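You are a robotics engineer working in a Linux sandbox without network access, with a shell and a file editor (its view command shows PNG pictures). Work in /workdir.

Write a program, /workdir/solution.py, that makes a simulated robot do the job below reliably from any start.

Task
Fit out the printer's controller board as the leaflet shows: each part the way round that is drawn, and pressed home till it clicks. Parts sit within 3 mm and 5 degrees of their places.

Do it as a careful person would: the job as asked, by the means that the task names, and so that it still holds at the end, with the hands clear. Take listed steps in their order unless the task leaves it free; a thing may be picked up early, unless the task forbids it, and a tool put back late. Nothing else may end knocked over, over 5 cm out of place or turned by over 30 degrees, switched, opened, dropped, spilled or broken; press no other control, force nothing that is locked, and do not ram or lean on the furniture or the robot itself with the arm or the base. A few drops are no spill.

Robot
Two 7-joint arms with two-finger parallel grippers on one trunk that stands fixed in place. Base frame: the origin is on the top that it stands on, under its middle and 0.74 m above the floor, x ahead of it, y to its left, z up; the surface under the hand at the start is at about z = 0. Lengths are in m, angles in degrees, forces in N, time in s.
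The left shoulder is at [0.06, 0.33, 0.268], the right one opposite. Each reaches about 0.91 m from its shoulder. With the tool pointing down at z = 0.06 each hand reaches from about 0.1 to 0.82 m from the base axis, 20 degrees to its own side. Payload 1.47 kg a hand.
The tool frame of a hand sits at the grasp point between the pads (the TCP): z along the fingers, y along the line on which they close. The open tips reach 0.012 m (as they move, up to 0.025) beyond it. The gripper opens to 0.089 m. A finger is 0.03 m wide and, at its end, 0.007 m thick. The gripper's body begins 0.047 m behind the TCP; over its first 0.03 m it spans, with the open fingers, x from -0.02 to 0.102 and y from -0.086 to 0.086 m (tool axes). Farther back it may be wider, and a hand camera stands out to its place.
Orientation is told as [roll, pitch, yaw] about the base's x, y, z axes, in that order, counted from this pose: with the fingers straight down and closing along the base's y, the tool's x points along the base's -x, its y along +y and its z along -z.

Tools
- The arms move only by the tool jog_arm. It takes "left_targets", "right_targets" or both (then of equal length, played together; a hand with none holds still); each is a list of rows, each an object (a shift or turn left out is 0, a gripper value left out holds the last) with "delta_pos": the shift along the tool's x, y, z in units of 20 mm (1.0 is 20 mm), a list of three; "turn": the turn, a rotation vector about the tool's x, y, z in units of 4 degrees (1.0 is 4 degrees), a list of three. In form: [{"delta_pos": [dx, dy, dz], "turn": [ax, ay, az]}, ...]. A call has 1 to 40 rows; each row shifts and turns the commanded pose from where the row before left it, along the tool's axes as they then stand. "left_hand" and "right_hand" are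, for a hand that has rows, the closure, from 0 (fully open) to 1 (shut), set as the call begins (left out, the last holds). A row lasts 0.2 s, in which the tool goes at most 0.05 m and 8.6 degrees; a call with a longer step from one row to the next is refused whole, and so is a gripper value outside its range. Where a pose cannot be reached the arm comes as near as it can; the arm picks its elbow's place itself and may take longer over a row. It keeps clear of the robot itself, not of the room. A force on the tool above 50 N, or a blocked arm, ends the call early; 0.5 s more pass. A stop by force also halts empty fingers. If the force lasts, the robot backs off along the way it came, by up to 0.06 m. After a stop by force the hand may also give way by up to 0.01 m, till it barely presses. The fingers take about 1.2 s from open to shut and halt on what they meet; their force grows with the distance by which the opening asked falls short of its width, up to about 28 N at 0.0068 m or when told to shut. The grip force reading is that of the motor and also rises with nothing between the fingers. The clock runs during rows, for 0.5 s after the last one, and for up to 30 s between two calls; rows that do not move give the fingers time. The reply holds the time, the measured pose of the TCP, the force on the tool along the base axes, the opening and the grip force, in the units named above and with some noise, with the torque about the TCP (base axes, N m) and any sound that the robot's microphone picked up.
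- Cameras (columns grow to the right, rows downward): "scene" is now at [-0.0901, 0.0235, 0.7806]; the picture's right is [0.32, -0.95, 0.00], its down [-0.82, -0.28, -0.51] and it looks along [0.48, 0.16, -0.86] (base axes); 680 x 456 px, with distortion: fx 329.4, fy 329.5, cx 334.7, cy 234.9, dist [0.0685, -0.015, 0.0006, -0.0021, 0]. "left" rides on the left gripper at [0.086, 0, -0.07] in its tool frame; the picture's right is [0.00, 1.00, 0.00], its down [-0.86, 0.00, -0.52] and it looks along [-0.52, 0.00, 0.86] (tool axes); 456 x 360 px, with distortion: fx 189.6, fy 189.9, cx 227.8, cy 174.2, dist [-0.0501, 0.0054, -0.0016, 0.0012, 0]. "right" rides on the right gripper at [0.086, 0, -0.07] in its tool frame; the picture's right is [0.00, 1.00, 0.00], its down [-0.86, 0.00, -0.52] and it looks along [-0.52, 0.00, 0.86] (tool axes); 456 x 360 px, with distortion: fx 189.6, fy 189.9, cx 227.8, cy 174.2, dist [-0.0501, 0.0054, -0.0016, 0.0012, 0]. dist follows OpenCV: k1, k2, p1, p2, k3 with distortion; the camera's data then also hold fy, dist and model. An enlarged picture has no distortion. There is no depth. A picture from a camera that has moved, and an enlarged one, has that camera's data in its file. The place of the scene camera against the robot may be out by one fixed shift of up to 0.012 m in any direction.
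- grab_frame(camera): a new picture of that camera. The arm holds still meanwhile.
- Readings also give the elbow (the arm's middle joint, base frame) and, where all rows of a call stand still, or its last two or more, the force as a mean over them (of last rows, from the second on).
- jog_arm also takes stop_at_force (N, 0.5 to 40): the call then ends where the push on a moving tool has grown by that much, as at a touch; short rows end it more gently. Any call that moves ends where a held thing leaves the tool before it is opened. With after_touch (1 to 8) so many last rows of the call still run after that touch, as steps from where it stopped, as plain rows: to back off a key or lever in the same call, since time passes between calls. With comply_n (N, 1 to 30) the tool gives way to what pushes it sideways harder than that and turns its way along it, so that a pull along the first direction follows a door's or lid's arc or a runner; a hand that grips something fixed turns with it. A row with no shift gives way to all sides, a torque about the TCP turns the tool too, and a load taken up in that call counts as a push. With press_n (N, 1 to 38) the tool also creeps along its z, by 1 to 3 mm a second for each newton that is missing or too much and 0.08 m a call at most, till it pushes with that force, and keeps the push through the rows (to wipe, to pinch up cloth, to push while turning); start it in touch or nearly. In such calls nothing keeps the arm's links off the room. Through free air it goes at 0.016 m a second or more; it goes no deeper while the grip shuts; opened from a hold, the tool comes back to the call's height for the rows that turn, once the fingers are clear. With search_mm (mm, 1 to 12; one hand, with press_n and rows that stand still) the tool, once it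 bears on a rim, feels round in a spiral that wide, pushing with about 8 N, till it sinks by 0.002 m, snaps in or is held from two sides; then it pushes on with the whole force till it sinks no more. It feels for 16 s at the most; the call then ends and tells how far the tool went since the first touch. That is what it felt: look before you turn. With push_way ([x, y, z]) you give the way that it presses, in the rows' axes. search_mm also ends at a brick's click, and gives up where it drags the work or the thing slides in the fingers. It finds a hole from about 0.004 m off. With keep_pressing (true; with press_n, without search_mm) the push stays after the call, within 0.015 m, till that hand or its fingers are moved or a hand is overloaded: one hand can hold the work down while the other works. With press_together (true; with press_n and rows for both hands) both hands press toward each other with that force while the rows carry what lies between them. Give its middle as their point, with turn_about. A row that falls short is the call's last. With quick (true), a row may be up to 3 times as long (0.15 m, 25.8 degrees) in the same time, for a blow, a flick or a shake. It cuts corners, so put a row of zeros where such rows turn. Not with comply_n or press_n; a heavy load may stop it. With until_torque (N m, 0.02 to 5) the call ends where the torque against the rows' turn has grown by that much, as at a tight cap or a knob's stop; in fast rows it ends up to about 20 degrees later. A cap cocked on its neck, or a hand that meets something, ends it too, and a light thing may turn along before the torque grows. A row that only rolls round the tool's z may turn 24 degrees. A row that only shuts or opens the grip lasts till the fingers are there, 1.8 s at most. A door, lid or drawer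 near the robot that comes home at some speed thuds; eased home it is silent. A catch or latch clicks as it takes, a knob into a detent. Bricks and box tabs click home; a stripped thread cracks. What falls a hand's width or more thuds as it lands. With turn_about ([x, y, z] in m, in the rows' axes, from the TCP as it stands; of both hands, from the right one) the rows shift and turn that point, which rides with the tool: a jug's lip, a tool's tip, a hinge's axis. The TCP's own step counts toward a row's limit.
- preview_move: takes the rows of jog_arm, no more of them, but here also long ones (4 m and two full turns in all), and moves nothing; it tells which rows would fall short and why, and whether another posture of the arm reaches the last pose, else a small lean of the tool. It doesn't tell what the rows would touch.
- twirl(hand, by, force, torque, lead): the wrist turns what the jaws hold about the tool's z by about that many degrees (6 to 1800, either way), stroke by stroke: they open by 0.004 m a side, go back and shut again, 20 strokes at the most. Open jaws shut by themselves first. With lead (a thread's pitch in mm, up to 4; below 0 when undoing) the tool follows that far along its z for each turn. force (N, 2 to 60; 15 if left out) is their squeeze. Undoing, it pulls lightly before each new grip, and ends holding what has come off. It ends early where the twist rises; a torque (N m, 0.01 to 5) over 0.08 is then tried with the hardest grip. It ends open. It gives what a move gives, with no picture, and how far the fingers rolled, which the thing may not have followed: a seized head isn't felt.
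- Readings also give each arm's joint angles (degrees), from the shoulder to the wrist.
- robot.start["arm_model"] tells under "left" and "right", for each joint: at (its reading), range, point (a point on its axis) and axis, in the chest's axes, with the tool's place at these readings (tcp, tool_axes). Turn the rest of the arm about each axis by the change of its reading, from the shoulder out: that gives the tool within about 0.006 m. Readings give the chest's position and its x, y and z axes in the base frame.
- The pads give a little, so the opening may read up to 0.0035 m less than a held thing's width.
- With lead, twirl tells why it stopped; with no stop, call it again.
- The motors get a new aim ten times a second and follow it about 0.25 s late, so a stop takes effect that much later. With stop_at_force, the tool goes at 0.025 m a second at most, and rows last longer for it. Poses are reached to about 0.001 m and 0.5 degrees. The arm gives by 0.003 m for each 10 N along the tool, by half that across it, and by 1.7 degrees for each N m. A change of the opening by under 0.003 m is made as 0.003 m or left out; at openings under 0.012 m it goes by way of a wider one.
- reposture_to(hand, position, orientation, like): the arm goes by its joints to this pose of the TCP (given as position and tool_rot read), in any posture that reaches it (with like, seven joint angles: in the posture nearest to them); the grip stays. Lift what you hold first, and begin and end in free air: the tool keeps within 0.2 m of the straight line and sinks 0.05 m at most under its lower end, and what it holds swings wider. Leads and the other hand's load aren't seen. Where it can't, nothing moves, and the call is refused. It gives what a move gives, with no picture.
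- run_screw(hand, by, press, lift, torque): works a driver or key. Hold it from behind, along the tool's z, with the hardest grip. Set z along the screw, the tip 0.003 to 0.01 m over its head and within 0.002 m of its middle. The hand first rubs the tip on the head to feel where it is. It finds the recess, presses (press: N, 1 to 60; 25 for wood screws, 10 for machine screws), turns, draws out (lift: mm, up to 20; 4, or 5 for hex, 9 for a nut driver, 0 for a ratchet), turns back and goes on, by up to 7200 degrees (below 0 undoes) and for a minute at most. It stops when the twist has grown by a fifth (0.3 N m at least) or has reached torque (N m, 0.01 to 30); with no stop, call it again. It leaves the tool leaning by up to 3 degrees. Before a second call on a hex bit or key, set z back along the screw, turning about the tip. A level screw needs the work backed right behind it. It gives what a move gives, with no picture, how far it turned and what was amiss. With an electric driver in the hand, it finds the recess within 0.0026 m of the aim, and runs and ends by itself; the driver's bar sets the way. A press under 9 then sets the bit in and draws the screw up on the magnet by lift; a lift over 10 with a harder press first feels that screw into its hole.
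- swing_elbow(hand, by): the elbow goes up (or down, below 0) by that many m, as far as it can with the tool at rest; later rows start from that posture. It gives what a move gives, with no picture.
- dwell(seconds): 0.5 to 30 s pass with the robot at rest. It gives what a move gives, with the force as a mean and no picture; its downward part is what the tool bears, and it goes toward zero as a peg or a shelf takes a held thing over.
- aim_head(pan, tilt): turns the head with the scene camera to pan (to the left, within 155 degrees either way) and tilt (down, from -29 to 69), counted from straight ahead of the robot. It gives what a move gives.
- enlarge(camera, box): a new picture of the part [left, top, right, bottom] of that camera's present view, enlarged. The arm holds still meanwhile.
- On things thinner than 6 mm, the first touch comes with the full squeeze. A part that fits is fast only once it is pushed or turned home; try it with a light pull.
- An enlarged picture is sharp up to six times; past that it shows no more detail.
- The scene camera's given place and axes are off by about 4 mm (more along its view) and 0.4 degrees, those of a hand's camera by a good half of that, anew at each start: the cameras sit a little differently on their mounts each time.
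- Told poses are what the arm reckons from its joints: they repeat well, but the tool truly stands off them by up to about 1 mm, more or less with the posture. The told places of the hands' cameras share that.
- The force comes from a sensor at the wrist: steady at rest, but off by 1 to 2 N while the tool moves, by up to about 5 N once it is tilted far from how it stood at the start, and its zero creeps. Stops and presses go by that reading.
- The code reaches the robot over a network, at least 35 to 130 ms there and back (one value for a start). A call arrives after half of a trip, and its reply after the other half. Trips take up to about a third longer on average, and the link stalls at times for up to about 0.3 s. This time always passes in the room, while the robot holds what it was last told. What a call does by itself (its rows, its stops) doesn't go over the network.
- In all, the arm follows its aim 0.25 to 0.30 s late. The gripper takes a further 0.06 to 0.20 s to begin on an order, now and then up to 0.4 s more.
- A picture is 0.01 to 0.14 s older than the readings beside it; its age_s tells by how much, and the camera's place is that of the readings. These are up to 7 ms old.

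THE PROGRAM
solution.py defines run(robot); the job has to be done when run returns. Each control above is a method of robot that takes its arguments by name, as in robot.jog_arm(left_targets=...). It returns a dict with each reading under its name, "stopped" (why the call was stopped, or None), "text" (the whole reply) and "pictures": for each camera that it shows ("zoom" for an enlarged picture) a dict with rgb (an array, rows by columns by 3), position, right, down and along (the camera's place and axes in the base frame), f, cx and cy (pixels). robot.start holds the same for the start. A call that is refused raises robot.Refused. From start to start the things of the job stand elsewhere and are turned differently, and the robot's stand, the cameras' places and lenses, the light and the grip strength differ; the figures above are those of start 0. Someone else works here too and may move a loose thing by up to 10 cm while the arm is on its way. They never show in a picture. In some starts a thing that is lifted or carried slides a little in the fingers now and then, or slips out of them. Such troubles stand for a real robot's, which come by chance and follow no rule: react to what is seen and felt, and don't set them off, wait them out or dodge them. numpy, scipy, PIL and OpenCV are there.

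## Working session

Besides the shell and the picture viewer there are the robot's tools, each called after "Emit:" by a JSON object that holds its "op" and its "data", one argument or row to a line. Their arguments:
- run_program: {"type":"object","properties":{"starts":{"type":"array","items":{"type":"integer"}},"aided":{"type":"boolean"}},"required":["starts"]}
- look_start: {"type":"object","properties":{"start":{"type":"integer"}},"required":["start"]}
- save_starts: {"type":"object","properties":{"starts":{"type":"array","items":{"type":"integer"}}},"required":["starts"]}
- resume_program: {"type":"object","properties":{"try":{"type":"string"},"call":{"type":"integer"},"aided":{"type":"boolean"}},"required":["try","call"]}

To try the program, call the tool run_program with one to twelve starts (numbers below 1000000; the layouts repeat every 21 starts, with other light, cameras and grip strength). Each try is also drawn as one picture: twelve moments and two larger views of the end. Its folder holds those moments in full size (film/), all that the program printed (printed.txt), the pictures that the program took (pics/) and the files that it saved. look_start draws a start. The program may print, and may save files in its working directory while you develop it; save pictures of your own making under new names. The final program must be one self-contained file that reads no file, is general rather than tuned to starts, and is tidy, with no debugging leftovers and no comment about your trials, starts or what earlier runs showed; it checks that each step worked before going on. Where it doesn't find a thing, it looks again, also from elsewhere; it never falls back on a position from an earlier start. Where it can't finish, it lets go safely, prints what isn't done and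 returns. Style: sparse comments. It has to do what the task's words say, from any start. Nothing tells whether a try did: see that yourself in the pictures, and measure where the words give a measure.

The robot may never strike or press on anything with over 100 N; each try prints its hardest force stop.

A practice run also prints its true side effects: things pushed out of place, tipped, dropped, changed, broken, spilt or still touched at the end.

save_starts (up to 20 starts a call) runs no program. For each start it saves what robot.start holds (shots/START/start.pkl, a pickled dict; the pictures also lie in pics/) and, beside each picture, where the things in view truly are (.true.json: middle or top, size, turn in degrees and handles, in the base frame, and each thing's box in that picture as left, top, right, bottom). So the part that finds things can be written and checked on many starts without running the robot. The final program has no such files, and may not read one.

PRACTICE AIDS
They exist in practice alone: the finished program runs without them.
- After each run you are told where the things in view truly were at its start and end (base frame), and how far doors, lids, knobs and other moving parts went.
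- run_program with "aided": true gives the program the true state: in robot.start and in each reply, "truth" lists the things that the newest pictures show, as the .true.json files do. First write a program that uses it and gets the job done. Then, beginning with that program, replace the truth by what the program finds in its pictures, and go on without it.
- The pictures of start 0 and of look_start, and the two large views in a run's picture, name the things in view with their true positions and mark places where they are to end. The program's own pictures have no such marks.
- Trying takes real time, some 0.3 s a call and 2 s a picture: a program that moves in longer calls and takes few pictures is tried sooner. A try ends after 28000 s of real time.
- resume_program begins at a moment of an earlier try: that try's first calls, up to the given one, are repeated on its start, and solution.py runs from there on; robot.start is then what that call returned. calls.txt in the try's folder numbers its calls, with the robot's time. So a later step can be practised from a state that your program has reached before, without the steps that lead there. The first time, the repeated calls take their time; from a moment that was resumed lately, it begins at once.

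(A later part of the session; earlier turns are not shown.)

```bash
cd /workdir && cat src/g_rig.py src/h_find.py
```

```text
# ---------------------------------------------------------------- the robot

class Trouble(Exception):
    """A step did not go as planned."""


class Refusal(Trouble):
    """The robot refused a call."""


def camera_pose(data):
    return pose(Rotation.from_matrix(np.transpose([data['right'], data['down'], data['along']])).as_matrix(), data['position'])


class Arm:
    """One arm with its hand and camera. It is the base of the thing that it holds.

    The tool follows its commanded pose (aim) in steps of about a millimetre, so moves are reckoned from the aim.
    """

    def __init__(self, rig, hand):
        self.rig, self.hand, self.holds_at = rig, hand, 0.0
        self.aim, self.rest, self.barred = self.T, PARK, []
        self.mount = inv(self.T) @ camera_pose(rig.read['pictures'][hand])

    def reading(self, name):
        return np.array(self.rig.read[f'{self.hand}_{name}'], float)

    @property
    def T(self):
        return pose(Rotation.from_euler('xyz', self.reading('tool_rot'), degrees=True).as_matrix() @ DOWN, self.reading('position'))

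    @property
    def q(self):
        return self.reading('joint angles')

    @property
    def width(self):
        return float(self.reading('width'))

    @property
    def force(self):
        return self.reading('contact_force')

    @property
    def other(self):
        return next(arm for arm in self.rig.arms if arm is not self)

    @property
    def load(self):
        return next((thing for thing in self.rig.things if thing.base is self), None)

    @property
    def hold(self):
        return Grip(self.load.own, self.holds_at, 0.0)

    def balls(self):
        """Balls that cover the hand and its load, in the tool's frame."""
        load = [place(self.load.own, load_balls(self.load.shape))] if self.load else []
        return np.vstack([hand_balls(self.width), *load])

    def space(self, *ignored, other=None):
        """The room of this arm, without the given things, and with the other arm parked or in the given posture."""
        mate, other = self.other.hand, self.other.rest if other is None else other
        hand = place(forward(mate, other), hand_balls(self.other.width)[::2])
        things = [thing for thing in self.rig.things if thing not in ignored and thing.base not in self.rig.arms]
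        return Space(self.hand, things, np.vstack([column_balls(mate), arm_balls(mate, other), hand]), self.rig.area, self.barred)

    def command(self, tool, aim, **args):
        """Makes a move that is to end at this aim; returns why it stopped early, if it did."""
        stopped = self.rig.call(tool, **args)['stopped']
        self.aim = self.T if stopped else aim
        for arm in self.rig.arms:
            if arm.load and arm.width < 0.4 * arm.holds_at:
                raise self.rig.lose(arm.load, 'slipped out of the fingers')
        return stopped

    def jog(self, path=(), still=1, width=None, **options):
        poses = [self.aim, *path]
        steps = [inv(a) @ b for a, b in zip(poses, path)]
        rows = [{'delta_pos': (T[:3, 3] / 0.02).tolist(),
                 'turn': (Rotation.from_matrix(T[:3, :3]).as_rotvec(degrees=True) / 4).tolist()} for T in steps]
        if width is not None:
            options[f'{self.hand}_hand'] = float(np.clip(1 - width / OPEN, 0, 1))
        return self.command('jog_arm', poses[-1], **{f'{self.hand}_targets': rows + [{}] * still}, **options)

    def move(self, T, step=0.025, **options):
        n = int(np.clip(np.ceil(max(gap(self.aim, T) / step, angle(self.aim, T) / 6)), 1, 37))
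        return self.jog(between(self.aim, T, np.arange(1, n + 1) / n), **options)

    def go(self, T, tolerance=1.3, **options):
        """A straight move through free air, corrected if the tool is not within tolerance (mm) of the pose."""
        for _ in range(3):
            stopped = self.move(T, **options)
            if stopped:
                raise Trouble(stopped)
            if gap(self.T, T) < tolerance * MM and angle(self.T, T) < 0.3 + 0.5 * tolerance:
                return
            note('resync', diff(T, self.T), v=2)  #D
            self.aim = self.T
        if gap(self.T, T) > (tolerance + 2) * MM:
            raise Trouble('a pose is out of reach')

    def feel(self, T, step, force):
        """A slow straight move that ends at a touch; returns whether it touched."""
        way = unit((T - self.aim)[:3, 3])
        stopped = self.move(T, step, stop_at_force=force)
        if stopped and 'line' in stopped:
            self.aim = shifted(T, way * ((self.T - T)[:3, 3] @ way))
        return bool(stopped)

    def back_off(self, by, **options):
        self.go(backed(self.T, by), tolerance=6, still=0, **options)

    def grip(self, width):
        self.jog(width=width)

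    def bear(self, force, zero):
        """Leans on what the tool touches so that it pushes back straight up with that force, allowing for the arm's give."""
        J, more = jacobian(self.hand, frames(self.hand, self.q)), force * Z - (self.force - zero)
        give = J @ J[:3].T @ more / 900 + np.r_[more * (0.13, 0.13, 0.26) * MM, 0, 0, 0]
        T = pose(Rotation.from_rotvec(-give[3:]).as_matrix() @ self.aim[:3, :3], self.aim[:3, 3] - give[:3])
        return self.move(T, step=0.003, still=2)

    def relax(self):
        self.move(self.T, step=0.005)

    def reposture(self, q):
        """A straight move of the joints, in legs over which the tool stays near a straight line."""
        start = self.q
        for legs in range(1, 9):
            stops = np.linspace(start, q, legs + 1)
            paths = forward(self.hand, np.linspace(stops[:-1], stops[1:], 9))[..., :3, 3]
            if norm(paths - np.linspace(paths[0], paths[-1], 9)).max() < 0.12 and \
                    (np.minimum(paths[0], paths[-1]) - paths)[..., 2].max() < 0.03:
                break
        for stop in stops[1:]:
            T = forward(self.hand, stop)
            turn = Rotation.from_matrix(T[:3, :3] @ DOWN).as_euler('xyz', degrees=True)
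            try:
                stopped = self.command('reposture_to', T, hand=self.hand, position=T[:3, 3].tolist(),
                                       orientation=turn.tolist(), like=stop.tolist())
            except Refusal:
                note('refused', self.hand[0], self.q, stop)  #D
                stopped = self.trace(stop)
            note('rep', self.hand[0], stop, 'off', np.abs(self.q - stop).max(), T[:3, 3] * 1000, v=2)  #D
            if stopped:
                raise Trouble(stopped)
            if np.abs(self.q - stop).max() > 30 or gap(self.T, T) > 0.02:
                raise Trouble('the arm took another posture')

    def trace(self, q):
        """Jogs the tool along the path that a straight move of the joints gives it, while the joints keep to that move."""
        qs = np.linspace(self.q, q, int(np.abs(q - self.q).sum() / 4) + 2)[1:]
        for some in np.array_split(qs, len(qs) // 16 + 1):
            stopped = self.jog(forward(self.hand, some), still=0)
            if stopped or np.abs(self.q - some[-1]).max() > 30:
                return stopped
        return None

    def travel(self, q):
        """Goes to a posture by a clear way; the other arm parks first if it is empty and in the way."""
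        mate, way = self.other, self.route(q)
        if not mate.load and not mate.parked():
            there = np.vstack([arm_balls(self.hand, q), place(forward(self.hand, q), self.balls())])
            if not way or apart(there, np.vstack([arm_balls(mate.hand, mate.q), place(mate.T, mate.balls())])) < 0.13:
                mate.park()
                way = self.route(q)
        self.barred.append(q)
        if not way:
            raise Trouble('no clear way')
        for via in way:
            self.reposture(via)
        self.barred.pop()

    def route(self, q):
        balls, space = self.balls(), self.space(other=self.other.q)
        tips = [[x, 0, 0.012, self.width / 2 + 0.016] for x in (-0.006, 0.006)]
        balls = np.vstack([balls[balls[:, 3] > 0.01], tips])
        return self.load and space.route(self.q, q, balls, self.rig.rng, True) or space.route(self.q, q, balls, self.rig.rng)

    def parked(self):
        return np.abs(self.q - self.rest)[:6].max() < 15

    def park(self):
        if not self.parked():
            way = self.route(np.r_[self.rest[:6], np.clip(self.q[6], -120, 120)])
            if not way:
                raise Trouble('no clear way to park')
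            for via in way:
                self.reposture(via)

    def look(self, point, reach):
        """An enlarged picture of all within reach of a point."""
        lens = self.rig.lenses[self.hand]
        size = np.array(lens['rgb'].shape[1::-1])
        c = apply(inv(self.T @ self.mount), point)
        uv = c[:2] / max(c[2], 0.02)
        half = size * np.clip(reach / max(c[2], 0.02) * lens['f'] / size[1], 1 / 12, 0.49)
        centre = np.clip(uv * (1 + lens['dist'][0] * min(uv @ uv, 2)) * lens['f'] + (lens['cx'], lens['cy']), half, size - half)
        return self.rig.zoom(self.hand, np.r_[centre - half, centre + half])

    def calibrate(self):
        """Finds where the camera sits on the hand, from the edges of the fingers."""
        views = []
        for width in (0.06, 0.02):
            self.jog(still=5, width=width)
            pic = self.look(apply(self.T, 0.01 * Z), width / 2 + 0.024).of(self)
            views.append((pic, fingers(round(self.width, 4))))
        pic, shape = views[1]
        shifts = grid(*[np.arange(-4, 4.1, 0.8) * MM] * 2, [0]) @ pic.T[:3, :3].T
        T = slide(pic.window(apply(self.T, shape.middle), 0.05, 0.5 * MM), shape, self.T, shifts)[1]
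        for slack in (2.0, 0.8):
            T, found = fit(views, T, doubt((3, 3, 3), (0.25, 0.25, 0.25)), slack * MM, self.T)
        self.mount = inv(T) @ self.T @ self.mount
        # The fingers' rounded edges make them look nearer than they are.
        self.mount[:3, 3] += 1.5 * MM * unit(self.mount[:3, 3] - 0.02 * Z)
        note('mount', self.hand, diff(self.T, T), found)  #D
        show('mount', [(p, s, T) for p, s in views])  #D


class Rig:
    """The robot, and what is known of the things around it."""

    def __init__(self, robot):
        self.robot, self.read, self.things = robot, dict(robot.start), []
        self.lenses, self.rng = dict(robot.start['pictures']), np.random.default_rng(0)
        self.arms = [Arm(self, hand) for hand in HANDS]
        self.extent = [*SHOULDER.values(), *(arm.T[:3, 3] for arm in self.arms)]
        self.bare, self.unseen = np.zeros((2, 0, 3))
        self.skews, self.clicks, self.troubles = [], 0, 0

    def call(self, tool, **args):
        try:
            reply = getattr(self.robot, tool)(**args)
        except self.robot.Refused as refusal:
            raise Refusal(f'{tool} was refused: {refusal}')
        self.read.update(reply)
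        trace(self, tool, args, reply)  #D
        self.clicks += any(sound in str(reply.get('heard')) for sound in ('snap', 'click'))
        return reply

    def lose(self, thing, how):
        """Forgets where a thing is, so that it is sought around there first; returns the trouble to raise."""
        self.unseen = thing.middle * (1, 1, 0) + disc_of_shifts(0.12, 0.04)
        self.things = [other for other in self.things if thing not in (other, other.base)]
        return Trouble(f'the {thing.kind.name} {how}')

    def count_troubles(self, count):
        """The more has gone wrong with the part in hand, the more the choices are varied."""
        self.troubles = count
        for arm in self.arms:
            arm.rest = PARK_ASIDE if count % 4 > 1 else PARK
            if count % 4 == 0:
                arm.barred.clear()

    def jitter(self):
        return 0.5 * self.troubles * self.rng.random()

    def all(self, kind):
        return [thing for thing in self.things if thing.kind is kind]

    @property
    def board(self):
        return self.all(BOARD)[0]

    def on_board(self):
        return [thing for thing in self.things if thing.base and thing.base in self.all(BOARD)]

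    @property
    def skew(self):
        """By how much the head's camera misplaces things on the table."""
        return np.mean(self.skews, 0) if self.skews else np.zeros(3)

    @property
    def area(self):
        """Points that span the work area."""
        return self.extent + [thing.middle for thing in self.things if thing.kind is not LEAFLET]

    def zoom(self, camera, box):
        data = self.call('enlarge', camera=camera, box=[int(v) for v in box])['pictures']['zoom']
        T = shifted(camera_pose(data), self.skew)
        blockers = {thing: (thing.shape, thing.T) for thing in self.things if thing.kind is not CARD}
        balls = [np.array(FOOT + MAST[:3]) * MM * (1, 1, 1, 0.7)]
        for arm in self.arms:
            blockers[arm] = fingers(round(arm.width, 4)), arm.T
            hand, links = hand_balls(arm.width), arm_balls(arm.hand, arm.q)
            if arm.hand == camera:
                T, hand, links = arm.T @ arm.mount, hand[len(BODY):], links[:12]
            balls += [column_balls(arm.hand), place(arm.T, hand[hand[:, 3] > 0.01]), links]
        return Picture(np.ascontiguousarray(data['rgb']), data['f'], (data['cx'], data['cy']), T, blockers, np.vstack(balls))

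    def overview(self, camera):
        """The view of a camera, enlarged three times; of a hand's camera, only what lies beyond the gripper."""
        size = np.array(self.lenses[camera]['rgb'].shape[1::-1])
        tiles = grid(range(3), range(3 if camera == 'scene' else 2)) * size * 0.325
        return stitch([self.zoom(camera, np.r_[corner, corner + size * 0.35]) for corner in tiles])


# ---------------------------------------------------------------- finding things

def missing(rig, kind):
    return kind.count - len(rig.all(kind))


def taken(rig, point, margin):
    """Whether a place on the table lies on or beside a known thing or the robot's feet."""
    if min(norm((point - foot)[:2]) for foot in (*SHOULDER.values(), np.zeros(3))) < 0.058 + margin:
        return True
    for thing in rig.things:
        for T, lo, hi in boxes_of(thing):
            local = apply(inv(T), point)
            if norm(local - np.clip(local, lo, hi)) < margin:
                return True
    return False


def spot(rig, pic, at, radius, vague=False):
    """Takes note of the missing things that the picture shows within radius of a place."""
    for kind in (LEAFLET, BOARD, BRIDGE, HOLDER):
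        if missing(rig, kind) and (vague or kind is not LEAFLET):
            mark, T, _ = sweep(pic, kind, at, radius)
            note('sweep', kind.name, mark, T[:3, 3] * 1000 if T is not None else '')  #D
            if mark > 0.6:
                thing = Thing(kind, T, vague=vague)
                rig.things.append(thing)
                pic.blockers[thing] = kind.shape, T
                if kind is HOLDER and missing(rig, CARD):
                    rig.things.append(Thing(CARD, T @ CARD_SLOT, thing, vague=True))
    finds = []
    for kind in STEPS:
        if missing(rig, kind) and not kind.large:
            places = [p for p in hints(pic, kind, at, radius)[:150] if not taken(rig, p + 0.008 * Z, 0.002)]
            finds += [(*locate(pic, kind, p, 0.012, kind.usual if vague else kind.rests), kind)
                      for p in places[:50 if kind is PILLAR else missing(rig, kind) + 7]]
    for mark, T, _, kind in sorted(finds, key=lambda find: -find[0]):
        thing = Thing(kind, T, vague=vague)
        if mark > 0.3: note('find', kind.name, mark, thing.middle * 1000, missing(rig, kind), taken(rig, thing.middle, 0.003), v=2)  #D
        if mark > 0.5 and missing(rig, kind) and not taken(rig, thing.middle, 0.003):
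            thing.mark = mark  #D
            rig.things.append(thing)


def bare_places(rig, pic):
    """Places amid the parts where the picture shows nothing but the table."""
    spots = grid(np.arange(0.1, 0.62, 0.015), np.arange(-0.4, 0.4, 0.015), [0])
    patch = disc_of_shifts(0.025, 0.005)
    spots = spots[pic.shows(spots) & pic.framed(spots, 60)]
    u, v = np.moveaxis(pic.project(spots[:, None] + patch), -1, 0).astype(int)
    tones = np.log(pic.rgb[v.clip(0, pic.size[1] - 1), u.clip(0, pic.size[0] - 1)] + 5.0)
    tone, even = np.median(tones, 1), np.ptp(tones, axis=1).max(1) < 0.3
    amid = np.min([norm(spots - thing.middle) for thing in rig.things if thing.kind is not LEAFLET], 0)
    table = np.median(tone[even & (amid < 0.1)], 0)
    return spots[even & (amid < 0.2) & (np.ptp(tone - table, axis=1) < 0.12) & (np.abs(tone - table).max(1) < 0.45)]


def work_places(rig):
    """Places on the table where a part might lie."""
    spots = grid(np.arange(0, 0.95, 0.04), np.arange(-0.9, 0.9, 0.04), [0])
    near = np.min([norm(spots - p * (1, 1, 0)) for p in rig.area], 0) < 0.18
    return np.array([p for p in spots[near] if not taken(rig, p + 0.005 * Z, 0.015)])


def survey(rig, pan=10, tilt=56):
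    """Looks the table over with the head's camera."""
    for arm in rig.arms:
        arm.park()
    rig.call('aim_head', pan=pan, tilt=tilt)
    pic = rig.overview('scene')
    keep('overview', pic)  #D
    spot(rig, pic, np.array([0.4, 0.05, 0]), 0.65, vague=True)
    if rig.all(BOARD):
        rig.extent = rig.area
        rig.bare, places = bare_places(rig, pic), work_places(rig)
        rig.unseen = places[~np.all([pic.shows(places + 0.015 * way, 10) for way in (X, Y, -X, -Y)], 0)]
    return pic


def vantage(rig, point, distance, yaws=np.arange(0, 360, 30)):
    """Brings a hand to where its camera faces the point from that distance; returns the arm, or None if neither can."""
    options = []
    for arm in rig.arms:
        space, outward = arm.space(), unit(np.cross(point - SHOULDER[arm.hand], Z))
        for lean, yaw in itertools.product((0, 25), yaws):
            R = Rotation.from_rotvec(lean * outward, degrees=True).as_matrix() @ rot(2, yaw) @ DOWN
            T = pose(R, point - R @ apply(arm.mount, distance * Z))
            steep = -(T @ arm.mount)[2, 2]
            qs = space.stance([T], arm.q, OPEN) if steep > 0.6 and space.hand_room(T, OPEN) > 0.03 else None
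            if qs is not None:
                options.append((effort(arm, qs[0]) - 3 * steep + rig.jitter(), arm, qs[0]))
    if not options:
        return None
    _, arm, q = min(options, key=lambda option: option[0])
    arm.travel(q)
    arm.grip(OPEN)
    return arm


def search(rig, kind):
    """Looks for a missing thing with the hands' cameras: first where the view was blocked or it was lost, then all over."""
    count = missing(rig, kind)
    for _ in range(14):
        if not len(rig.unseen):
            survey(rig, *rig.rng.uniform((-10, 48), (30, 64)))
            rig.unseen = work_places(rig)
        if missing(rig, kind) < count:
            return
        at = rig.unseen[(norm(rig.unseen[:, None] - rig.unseen) < 0.15).sum(1).argmax()]
        rig.unseen = rig.unseen[norm(rig.unseen - at) > 0.07]
        note('search', kind.name, at * 1000, len(rig.unseen))  #D
        arm = vantage(rig, at, 0.33)
        if arm:
            pic = rig.overview(arm.hand)
            keep('search', pic)  #D
            spot(rig, pic, at, 0.3)
            rig.unseen = rig.unseen[~pic.shows(rig.unseen, 20) | (norm(rig.unseen - at) > 0.25)]
    if missing(rig, kind) == count:
        raise Trouble(f'no {kind.name} is to be seen')
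```

```bash
cd /workdir && cat src/f_space.py src/i_plan.py
```

```text
# ---------------------------------------------------------------- clearance

# Balls (x, y, z, radius) that cover each link of the left arm, in the link's axes; the right arm is its mirror image.
LINKS = {1: [(0, 0, 0, 58), (0, -60, 0, 62), (0, -50, 65, 60), (0, -15, 135, 58)],
         2: [(0, 0, 195, 52), (25, 0, 250, 54), (52, 0, 293, 52)],
         3: [(0, 45, 0, 50), (0, 88, 0, 50), (-35, 90, 50, 50), (-70, 72, 100, 52), (-77, 20, 122, 54)],
         4: [(0, 0, -160, 46), (0, 25, -105, 50), (0, 52, -50, 44), (0, 50, 0, 46)],
         5: [(0, 0, 0, 46), (-40, 0, 0, 48), (-76, 0, 0, 48), (-76, 0, 50, 46)]}
BODY = [(0, 0, -150, 48), *[(2, y, z, 36) for y in (-22, 22) for z in (-118, -90)],
        *[(4, y, -66, 28) for y in (-28, 0, 28)], *[(-44, -5, z, 22) for z in (-90, -112)],
        (94, 0, -81, 27), (66, 0, -102, 15), (45, 0, -122, 15)]
COLUMN = [(0, 0, z, r) for z, r in ((-255, 66), (-215, 60), (-170, 58), (-120, 58), (-65, 60))]
FOOT = [(*spot, z, 21) for spot in 33 * rot(2, np.arange(0, 360, 30))[:, :2, 0] for z in (14, 36)]
MAST = [(x, 0, 88, 40) for x in (44, 10, -25, -60, -95)] + [(10 - z / 6, 0, z, 45) for z in range(150, 800, 55)]
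PARK, PARK_ASIDE = np.array([[turn, -12, 0, 40, 0, 150, 0.0] for turn in (20, -70)])


def hand_balls(width):
    """Balls that cover the hand: the small ones are its fingers."""
    tip, half = tip_reach(width) / MM, width / MM / 2
    side = [(x, half + 3.4, tip - z, 3.6) for x in np.linspace(-12.4, 12.4, 6) for z in (3.5, 8.5)]
    side += [(x, half + 3.4, tip - z, 3.8) for x in (-12.4, 12.4) for z in (14, 20, 26, 32)]
    side += [(x, half + y, tip - 1.2, 1.2) for x in (-14.3, 14.3) for y in (1.2, 5.6)]
    side += [(x, half + 7.5, tip - z, 7) for x in (-4, 4) for z in (15.5, 24, 32)]
    side += [(x, y, z, 12) for x in (-6, 6) for y, z in ((half + 11, tip - 44), (half + 27, tip - 53), (half + 41, tip - 64))]
    side = np.array(side)
    return np.vstack([BODY, side, side * (1, -1, 1, 1)]) * MM


def place(T, balls):
    at = apply(T, balls[:, :3])
    return np.concatenate([at, np.broadcast_to(balls[:, 3:], at.shape[:-1] + (1,))], -1)


def arm_balls(hand, q):
    F, mirror = frames(hand, q), np.array([1, -SIGN[hand][0], 1, 1]) * MM
    return np.concatenate([place(F[i], balls * mirror) for i, balls in LINKS.items()], -2)


def column_balls(hand):
    return place(pose(p=SHOULDER[hand]), np.array(COLUMN) * MM)


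def load_balls(shape):
    half = (shape.hi - shape.lo) / 2
    if shape.radius < 0.05:
        return np.array([[*shape.middle, shape.radius]])
    spots = grid(spaced(-half[0], half[0], 0.02), spaced(-half[1], half[1], 0.02), [0]) + shape.middle
    return np.c_[spots, np.full(len(spots), 0.016)]


def boxes_of(thing):
    """The boxes (pose, low corner, high corner) that an arm must stay out of."""
    shape, T = thing.shape, thing.T
    if thing.kind is LEAFLET:
        return [(T, (-0.22, 0, -0.3), (0.22, 0.305, 0.006)), (T @ inv(LEAFLET.usual[0]), (-0.26, 0.16, 0), (0.26, 0.6, 0.32))]
    if thing.kind.large:
        return [(T, lo, hi) for lo, hi in shape.bounds if (hi - lo).min() > MM]
    return [(T, shape.lo, shape.hi)]


def apart(a, b):
    """The least gap between two sets of balls."""
    d = norm(a[..., :, None, :3] - b[..., None, :, :3]) - a[..., :, None, 3] - b[..., None, :, 3]
    return d.min((-1, -2))


class Space:
    """What one arm has to keep clear of: the table, the things, the robot, and all beyond the known work area."""

    def __init__(self, hand, things, balls, area, barred=()):
        self.hand, self.column, self.barred = hand, column_balls(hand), barred
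        self.balls = np.vstack([np.array(FOOT + MAST) * MM, balls])
        boxes = [b for thing in things for b in boxes_of(thing)] or [(np.eye(4), -Z, -Z)]
        self.boxes = inv(np.array([T @ pose(p=np.add(lo, hi) / 2) for T, lo, hi in boxes]))
        self.half = np.array([np.subtract(hi, lo) / 2 for _, lo, hi in boxes])
        self.sides = rot(2, np.arange(0, 360, 15.0))[:, :, 0]
        self.hull = (np.array(area) @ self.sides.T).max(0)

    def inside(self, p):
        return (self.hull - p @ self.sides.T).min(-1)

    def room(self, balls, table=True):
        """How much room the balls have, up to about 0.1 m."""
        p, r = balls[..., :3], balls[..., 3]
        spots = p.reshape(-1, 3)
        mid, reach = (spots.min(0) + spots.max(0)) / 2, norm(np.ptp(spots, axis=0)) / 2 + r.max() + 0.1
        d = np.minimum(self.inside(p) + 0.24, p[..., 2] if table else 1.0)
        near = norm(np.maximum(np.abs(self.boxes[:, :3, :3] @ mid + self.boxes[:, :3, 3]) - self.half, 0)) < reach
        if near.any():
            local = (p @ self.boxes[near, :3, :3].reshape(-1, 3).T).reshape(*r.shape, -1, 3) + self.boxes[near, :3, 3]
            d = np.minimum(d, norm(np.maximum(np.abs(local) - self.half[near], 0)).min(-1))
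        near = self.balls[norm(self.balls[:, :3] - mid) - self.balls[:, 3] < reach]
        return np.minimum((d - r).min(-1), apart(balls, near) if len(near) else 1.0)

    def hand_room(self, T, width, table=True):
        balls = hand_balls(width)
        balls[:, 3] += np.where(balls[:, 3] > 0.01, 4 * MM, 0)
        balls = place(T, balls)
        return np.minimum(self.room(balls, table), apart(balls, self.column) - 5 * MM)

    def arm_room(self, q, extra):
        """The room of the links, and of the hand (extra: its balls) against its own arm."""
        links, hand = arm_balls(self.hand, q), place(forward(self.hand, q), extra)
        own = np.minimum(apart(links[..., 12:, :], self.column), apart(links[..., 14:, :], links[..., :4, :]))
        return np.min([self.room(links) - 0.015, own - 0.01, apart(hand, links[..., :13, :]) - 0.01], 0)

    def stance(self, path, near, width):
        """The easiest clear postures along tool poses, leaning to those near a given one; None if there are none."""
        qs = postures(self.hand, path[0], margin=9)
        for q in self.barred:
            qs = qs[np.abs(qs - q).max(1) > 30]
        if not len(qs):
            return None
        qs = qs[np.argsort(strain(self.hand, qs) + norm(qs - near) / 250)]
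        body = hand_balls(width)[:len(BODY)]
        for some in np.array_split(qs, len(qs) // 24 + 1):
            for q in some[self.arm_room(some, body) > 0.004][::4]:
                along = self.along(q, path, width)
                if along is not None:
                    return along
        return None

    def along(self, q, path, width):
        """The postures along tool poses from a given one, if they are clear; else None."""
        qs = follow(self.hand, q, path)
        return qs if qs is not None and self.arm_room(qs, hand_balls(width)[:len(BODY)]).min() > 0 else None

    def route(self, start, goal, balls, rng, low=False):
        """Postures to pass, in straight joint moves, on a clear way from one to the other; None if none is found.

        A low way keeps the tool near the table and over the work area.
        """
        tools = forward(self.hand, np.array([start, goal]))[:, :3, 3]
        ceiling, border = tools[:, 2].max() + 0.15, min(self.inside(tools).min(), 0) - 0.07

        def room(q):
            T = forward(self.hand, q)
            hand, tool = place(T, balls), T[..., :3, 3]
            high = (hand[..., 2] - hand[..., 3]).min(-1) - 0.05
            if low:
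                high = np.min([high, ceiling - tool[..., 2], self.inside(tool) - border], 0)
            return np.min([self.arm_room(q, balls) + 0.02, self.room(hand), apart(hand, self.column), high], 0)

        def free(a, b):
            f = np.linspace(0, 1, int(np.abs(b - a).max() / 3) + 2)[:, None]
            qs = a + f * (b - a)
            need = np.minimum(0.03, np.min([ends[i] + np.abs(qs - q).max(1) / 3000 for i, q in enumerate((start, goal))], 0))
            return all((room(qs[i::4]) > need[i::4]).all() for i in range(min(4, len(qs))))

        ends = np.minimum(room(np.array([start, goal])), 0.03) - 0.004
        if free(start, goal):
            return [goal]
        mix = rng.random((600 if low else 300, 2)) ** (1, 5 if low else 1.5)
        vias = start + mix[:, :1] * (goal - start)
        vias[:, [1, 3, 5]] += mix[:, 1:] * (PARK - vias)[:, [1, 3, 5]]
        vias = np.clip(vias + rng.normal(0, 40, vias.shape) * rng.random((len(vias), 1)), LOW + 12, HIGH - 12)
        vias = vias[np.argsort(norm(vias - start) + norm(vias - goal))]
        vias = vias[room(vias) > 0.04]
        for via in vias[:50]:
            if free(start, via) and free(via, goal):
                return [via, goal]
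        trees = [[start]], [[goal]]
        for i in range((150 if low else 500) if len(vias) else 0):
            aim = vias[rng.integers(len(vias))] + rng.normal(0, 25, 7)
            path = min(trees[i % 2], key=lambda path: norm(path[-1] - aim))
            via = np.clip(path[-1] + unit(aim - path[-1]) * rng.uniform(8, 50), LOW + 10, HIGH - 10)
            if free(path[-1], via):
                trees[i % 2].append(path + [via])
                rest = min(trees[1 - i % 2], key=lambda path: norm(path[-1] - via))
                if free(via, rest[-1]):
                    stops, way = (path + [via] + rest[::-1])[::1 - 2 * (i % 2)], []
                    while len(stops) > 1:
                        stops = stops[next((j for j in range(len(stops) - 1, 1, -1) if free(stops[0], stops[j])), 1):]
                        way.append(stops[0])
                    return way
        return None


def strain(hand, q):
    """How awkward postures are: near the joints' stops, with a low or swung elbow, a wrist bent back, or nearly singular."""
    F = frames(hand, q)
    ease = np.linalg.svd(jacobian(hand, F) / np.repeat([0.3, 1], 3)[:, None], compute_uv=False)[..., -1]
    stops = (((2 * q - LOW - HIGH) / (HIGH - LOW)) ** 8).sum(-1)
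    wrist = ramp(q[..., 5], 25, -5) + ramp(np.abs(q[..., 4]), 90, 140) + ramp(q[..., 3], 45, 30)
    return 2 * stops + 0.15 / (ease + 0.02) + 6 * (0.57 - F[3][..., 2, 3]) + (q[..., 2] / 100) ** 2 + 1.5 * wrist


# ---------------------------------------------------------------- planning

PAD, PLATE = 0.0145, 0.016
Grip = collections.namedtuple('Grip', 'held width cost')
Reach = collections.namedtuple('Reach', 'arm grip opening q')


def backed(T, by):
    return T @ pose(p=-by * Z)


def effort(arm, q):
    return strain(arm.hand, q) + norm(q - arm.q) / 250


def clasp(shape, R, tip, cost):
    """The grip with the tool's axes R and the middle of its tips near a point, both in the thing's frame; None if poor."""
    pts = (np.vstack([shape.edges[:, :3], shape.faces[:, :3]]) - tip) @ R
    pts = pts[(np.abs(pts[:, 0]) < PAD) & (np.abs(pts[:, 1]) < 0.04) & (pts[:, 2] < -0.6 * MM)]
    if len(pts) < 8:
        return None
    lo, hi = pts[:, 1].min(), pts[:, 1].max()
    sides = [pts[np.abs(pts[:, 1] - end) < 0.8 * MM][:, ::2] for end in (lo, hi)]
    patch = (np.min([side.max(0) for side in sides], 0) - np.max([side.min(0) for side in sides], 0)) / MM
    if hi - lo > 0.06 or patch.min() < 0.8 or patch.max() < 3:
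        return None
    tool = pose(R, tip + R @ (0, (lo + hi) / 2, -tip_reach(hi - lo)))
    return Grip(inv(tool), hi - lo, cost + 2 - np.prod(np.minimum(patch, 12)) ** 0.5 / 6)


def best_first(grips):
    return sorted(filter(None, grips), key=lambda grip: grip.cost)


@functools.lru_cache
def top_grips(kind):
    """Grips from above, with which a part can be fitted."""
    grips = []
    for top, yaw, aside in itertools.product(kind.tops, range(0, 360, 30 if kind is PILLAR else 90), (0, 0.007, -0.007)):
        R = rot(2, yaw) @ DOWN
        if not (kind is CARD and yaw % 180 or kind is BRIDGE and aside):
            grips.append(clasp(kind.shape, R, top * Z + aside * R[:, 0], abs(aside) * 120))
    return best_first(grips)


def table_grips(thing, low=False):
    """Grips for a thing as it lies; the low ones leave its top free for the other hand."""
    T, kind, grips = thing.T, thing.kind, []
    level = T[:3, np.argmin(np.abs(T[2, :3]))]
    height = apply(T, corners(kind.shape.lo, kind.shape.hi))[:, 2]
    floor = max(height.min(), 0) + np.clip(0.25 * np.ptp(height) - 0.001, 0.0003, 0.0025)
    yaws = np.degrees(np.arctan2(level[1], level[0])) + np.arange(0, 360, 30 if kind is PILLAR and upright(T) else 90)
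    for yaw, tilt in itertools.product(yaws, (0,) if low else (0, 15, -15, 30, -30, 45, -45)):
        R = rot(2, yaw) @ DOWN @ rot(1, tilt)
        own = T[:3, :3].T @ R
        if kind is CARD and upright(T) and abs(own[1, 1]) < 0.5 or low and (abs(own[2, 1]) > 0.2 or own[2, 2] < -0.2):
            continue
        for aside in (0,) if low else np.arange(-18, 19, 6) * MM:
            tip = thing.middle + aside * rot(2, yaw)[:, 0]
            if low:
                tip += T[:3, 2] * (kind.waist - PLATE * abs(own[2, 0]) - kind.shape.middle[2])
            if not low or own[2, 2] < 0.5:
                tip[2] = max(floor + PLATE * abs(R[2, 0]), height.max() - 0.02)
            grips.append(clasp(kind.shape, own, apply(inv(T), tip), abs(tilt) / 15 + abs(aside) * 40))
        for knob in () if low else kind.knobs:
            grips.append(clasp(kind.shape, own, knob + PLATE * abs(R[2, 0]) * Z, abs(tilt) / 15 + 2))
    return best_first(grips)


def upright(T):
    return T[2, 2] > 0.9


def approach(space, T, width, rise, table=True, way=None):
    """Poses from T back along the tool's axis, or another way, if the hand is clear at all of them."""
    path = shifted(T, np.linspace(0, rise, 5)[:, None] * (-T[:3, 2] if way is None else way))
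    room = space.hand_room(path, width, table)
    return path[::2] if room[0] > 0 and room[1:].min() > 0.001 and room[-1] > 0.008 else None


def reach(arm, thing, grip, T=None):
    """How the arm comes at a thing on the table (or at T, where it will lie) for this grip; None if it can't."""
    space, tool = arm.space(thing), (thing.T if T is None else T) @ inv(grip.held)
    if norm(tool[:3, 3] - SHOULDER[arm.hand]) > 0.98:
        return None
    for play in (0.012, 0.007, 0.004):
        path = approach(space, tool, grip.width + play + 0.002, 0.105, table=False)
        if path is not None:
            qs = space.stance(path, arm.q, grip.width)
            return None if qs is None else Reach(arm, grip._replace(cost=grip.cost + 1 - 80 * play), grip.width + play, qs[-1])
    return None


def seatings(arm, kind, seat, grip):
    """Yields the ways (pose of the part, posture over it) in which the arm can bring a part home in this grip."""
    space = arm.space()
    for T in arm.rig.board.T @ seat @ kind.alike:
        tool = T @ inv(grip.held)
        path = approach(space, tool, grip.width + 0.003, kind.travel + 0.07, way=Z) if tool[2, 2] < -0.96 else None
        qs = None if path is None else space.stance(path, arm.q, grip.width)
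        if qs is not None:
            yield T, qs[-1]


def open_spots(rig, spots, cost, *ignored):
    """The best few of these places on the table, by their cost and the room around them, with that room."""
    things = [thing for thing in rig.things if thing not in ignored and thing.base not in rig.arms]
    room = Space('left', things, np.vstack([column_balls(hand) for hand in HANDS]), rig.area).room
    room = np.min([room(np.c_[spots + z * Z, np.zeros(len(spots))][:, None], False) for z in (0.01, 0.1)], 0)
    chosen = []
    for i in np.argsort(cost - np.minimum(room, 0.085) + rig.rng.normal(0, 0.002 + 0.005 * rig.troubles, len(cost))):
        if len(chosen) < 12 and all(norm(spots[i] - p) > 0.05 for p, _ in chosen):
            chosen.append((spots[i], room[i]))
    return chosen


def meeting(giver, thing, grip, takes):
    """Yields where the other arm can take the part over, in one of the given grips: (giver's posture, Reach)."""
    taker, shape = giver.other, thing.shape
    giving = place(inv(grip.held), np.vstack([hand_balls(grip.width), hand_balls(grip.width + 0.008)]))
    takes = [take for take in takes if min(apart(place(backed(inv(take.held), by), hand_balls(take.width + 0.008)), giving)
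                                           for by in (0, 0.02, 0.05)) > 0.3 * MM]
    if not takes:
        return
    spaces = giver.space(thing), taker.space(thing)
    body, inward = hand_balls(0.03)[:len(BODY)], -np.sign(SHOULDER[giver.hand][1])
    spots = grid(np.arange(0.3, 0.6, 0.03), np.arange(-0.15, 0.16, 0.03), [0])
    for spot, room in open_spots(giver.rig, spots, 0.3 * norm(spots - 0.42 * X), thing)[:5]:
        for ahead, roll in itertools.product((-0.2, -0.7, 0.3), (0, 20, -20)):
            aims = unit(np.array([[ahead, inward, -1], [ahead, -inward, -1]])) @ rot(0, roll)
            R = Rotation.align_vectors(aims, [grip.held[2, :3], -Z])[0].as_matrix()
            T = pose(R, spot + (0.13 if room > 0.04 else 0.18) * Z - R @ shape.middle)
            path = approach(spaces[0], T @ inv(grip.held), grip.width + 0.008, 0.09)
            qs = None if path is None or spaces[0].hand_room(path[0], 0.04) < 0.025 else spaces[0].stance(path, giver.q, grip.width)
            if qs is None:
                continue
            space = taker.space(thing)
            space.balls = np.vstack([space.balls, arm_balls(giver.hand, qs[0]) + (0, 0, 0, 0.01), place(path[0], body)])
            for take in takes[:4]:
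                way = approach(space, T @ inv(take.held), take.width + 0.008, 0.07)
                ts = None if way is None or spaces[1].hand_room(way[0], 0.04) < 0.025 else space.stance(way, taker.q, take.width)
                if ts is not None:
                    yield qs[0], Reach(taker, take, take.width + 0.008, ts[-1])


class Plan:
    """The choices for bringing a part of one kind to one seat."""

    def __init__(self, rig, kind, seat):
        self.rig, self.kind, self.seat = rig, kind, seat
        self.takes = functools.lru_cache(self.takes)

    def takes(self, arm):
        """The grips in which this arm can fit the part; their cost includes its strain in doing so."""
        grips = []
        for grip in top_grips(self.kind):
            strains = [strain(arm.hand, q) for _, q in itertools.islice(seatings(arm, self.kind, self.seat, grip), 2)]
            grips.append(strains and grip._replace(cost=grip.cost + 0.6 * min(strains)))
        return best_first(grips)

    def last_pick(self, thing, T):
        """The best pick of the thing at T from which it gets to the seat without being put down again."""
        if upright(T):
            options = [(arm, grip) for arm in self.rig.arms for grip in self.takes(arm)]
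        else:
            options = [(arm, grip._replace(cost=grip.cost + self.takes(arm.other)[0].cost))
                       for grip in table_grips(Thing(self.kind, T), low=True) for arm in self.rig.arms if self.takes(arm.other)]
        for way in self.ranked(thing, options, T):
            if upright(T) or any(meeting(way.arm, thing, way.grip, self.takes(way.arm.other))):
                return way
        return None

    def ranked(self, thing, options, T, most=8):
        options = sorted(options, key=lambda option: option[1].cost)
        ways = itertools.islice(filter(None, (reach(arm, thing, grip, T) for arm, grip in options)), most)
        return sorted(ways, key=lambda way: way.grip.cost + 0.6 * effort(way.arm, way.q) + self.rig.jitter())

    def lay_by(self, arm, thing, grip, T, onward=True):
        """Where to lay the thing, in the way it lies at T, so that it can go on to the seat: (pose, Reach); or None."""
        spots = self.rig.bare
        far = np.array([norm((spots - SHOULDER[hand])[:, :2]) for hand in HANDS])
        cost = 0.15 * norm(spots - 0.36 * X) + 0.5 * np.maximum(far.max(0) - 0.58, 0.28 - far.min(0)).clip(0)
        for spot in [spot for spot, room in open_spots(self.rig, spots, cost, thing) if room > 0.02 + thing.shape.radius]:
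            for there in spun(shifted(T, (spot - apply(T, thing.shape.middle)) * (1, 1, 0)), thing.shape,
                              self.rig.rng.permutation(np.arange(0, 360, 45))):
                way = reach(arm, thing, grip, there)
                if way and (not onward or self.last_pick(thing, there)):
                    return there, way
        return None

    def pick(self, things):
        """Which of the things to take up, and how: for good if that can be done, else to lay it somewhere handier."""
        for thing in things:
            way = self.last_pick(thing, thing.T)
            if way:
                return thing, way
        for thing in things:
            options = [(arm, grip) for grip in table_grips(thing) for arm in self.rig.arms]
            for way in self.ranked(thing, options, thing.T)[:3]:
                if self.lay_by(way.arm, thing, way.grip, thing.T):
                    return thing, way
        raise Trouble(f'there is no way to take up a {self.kind.name}')
```

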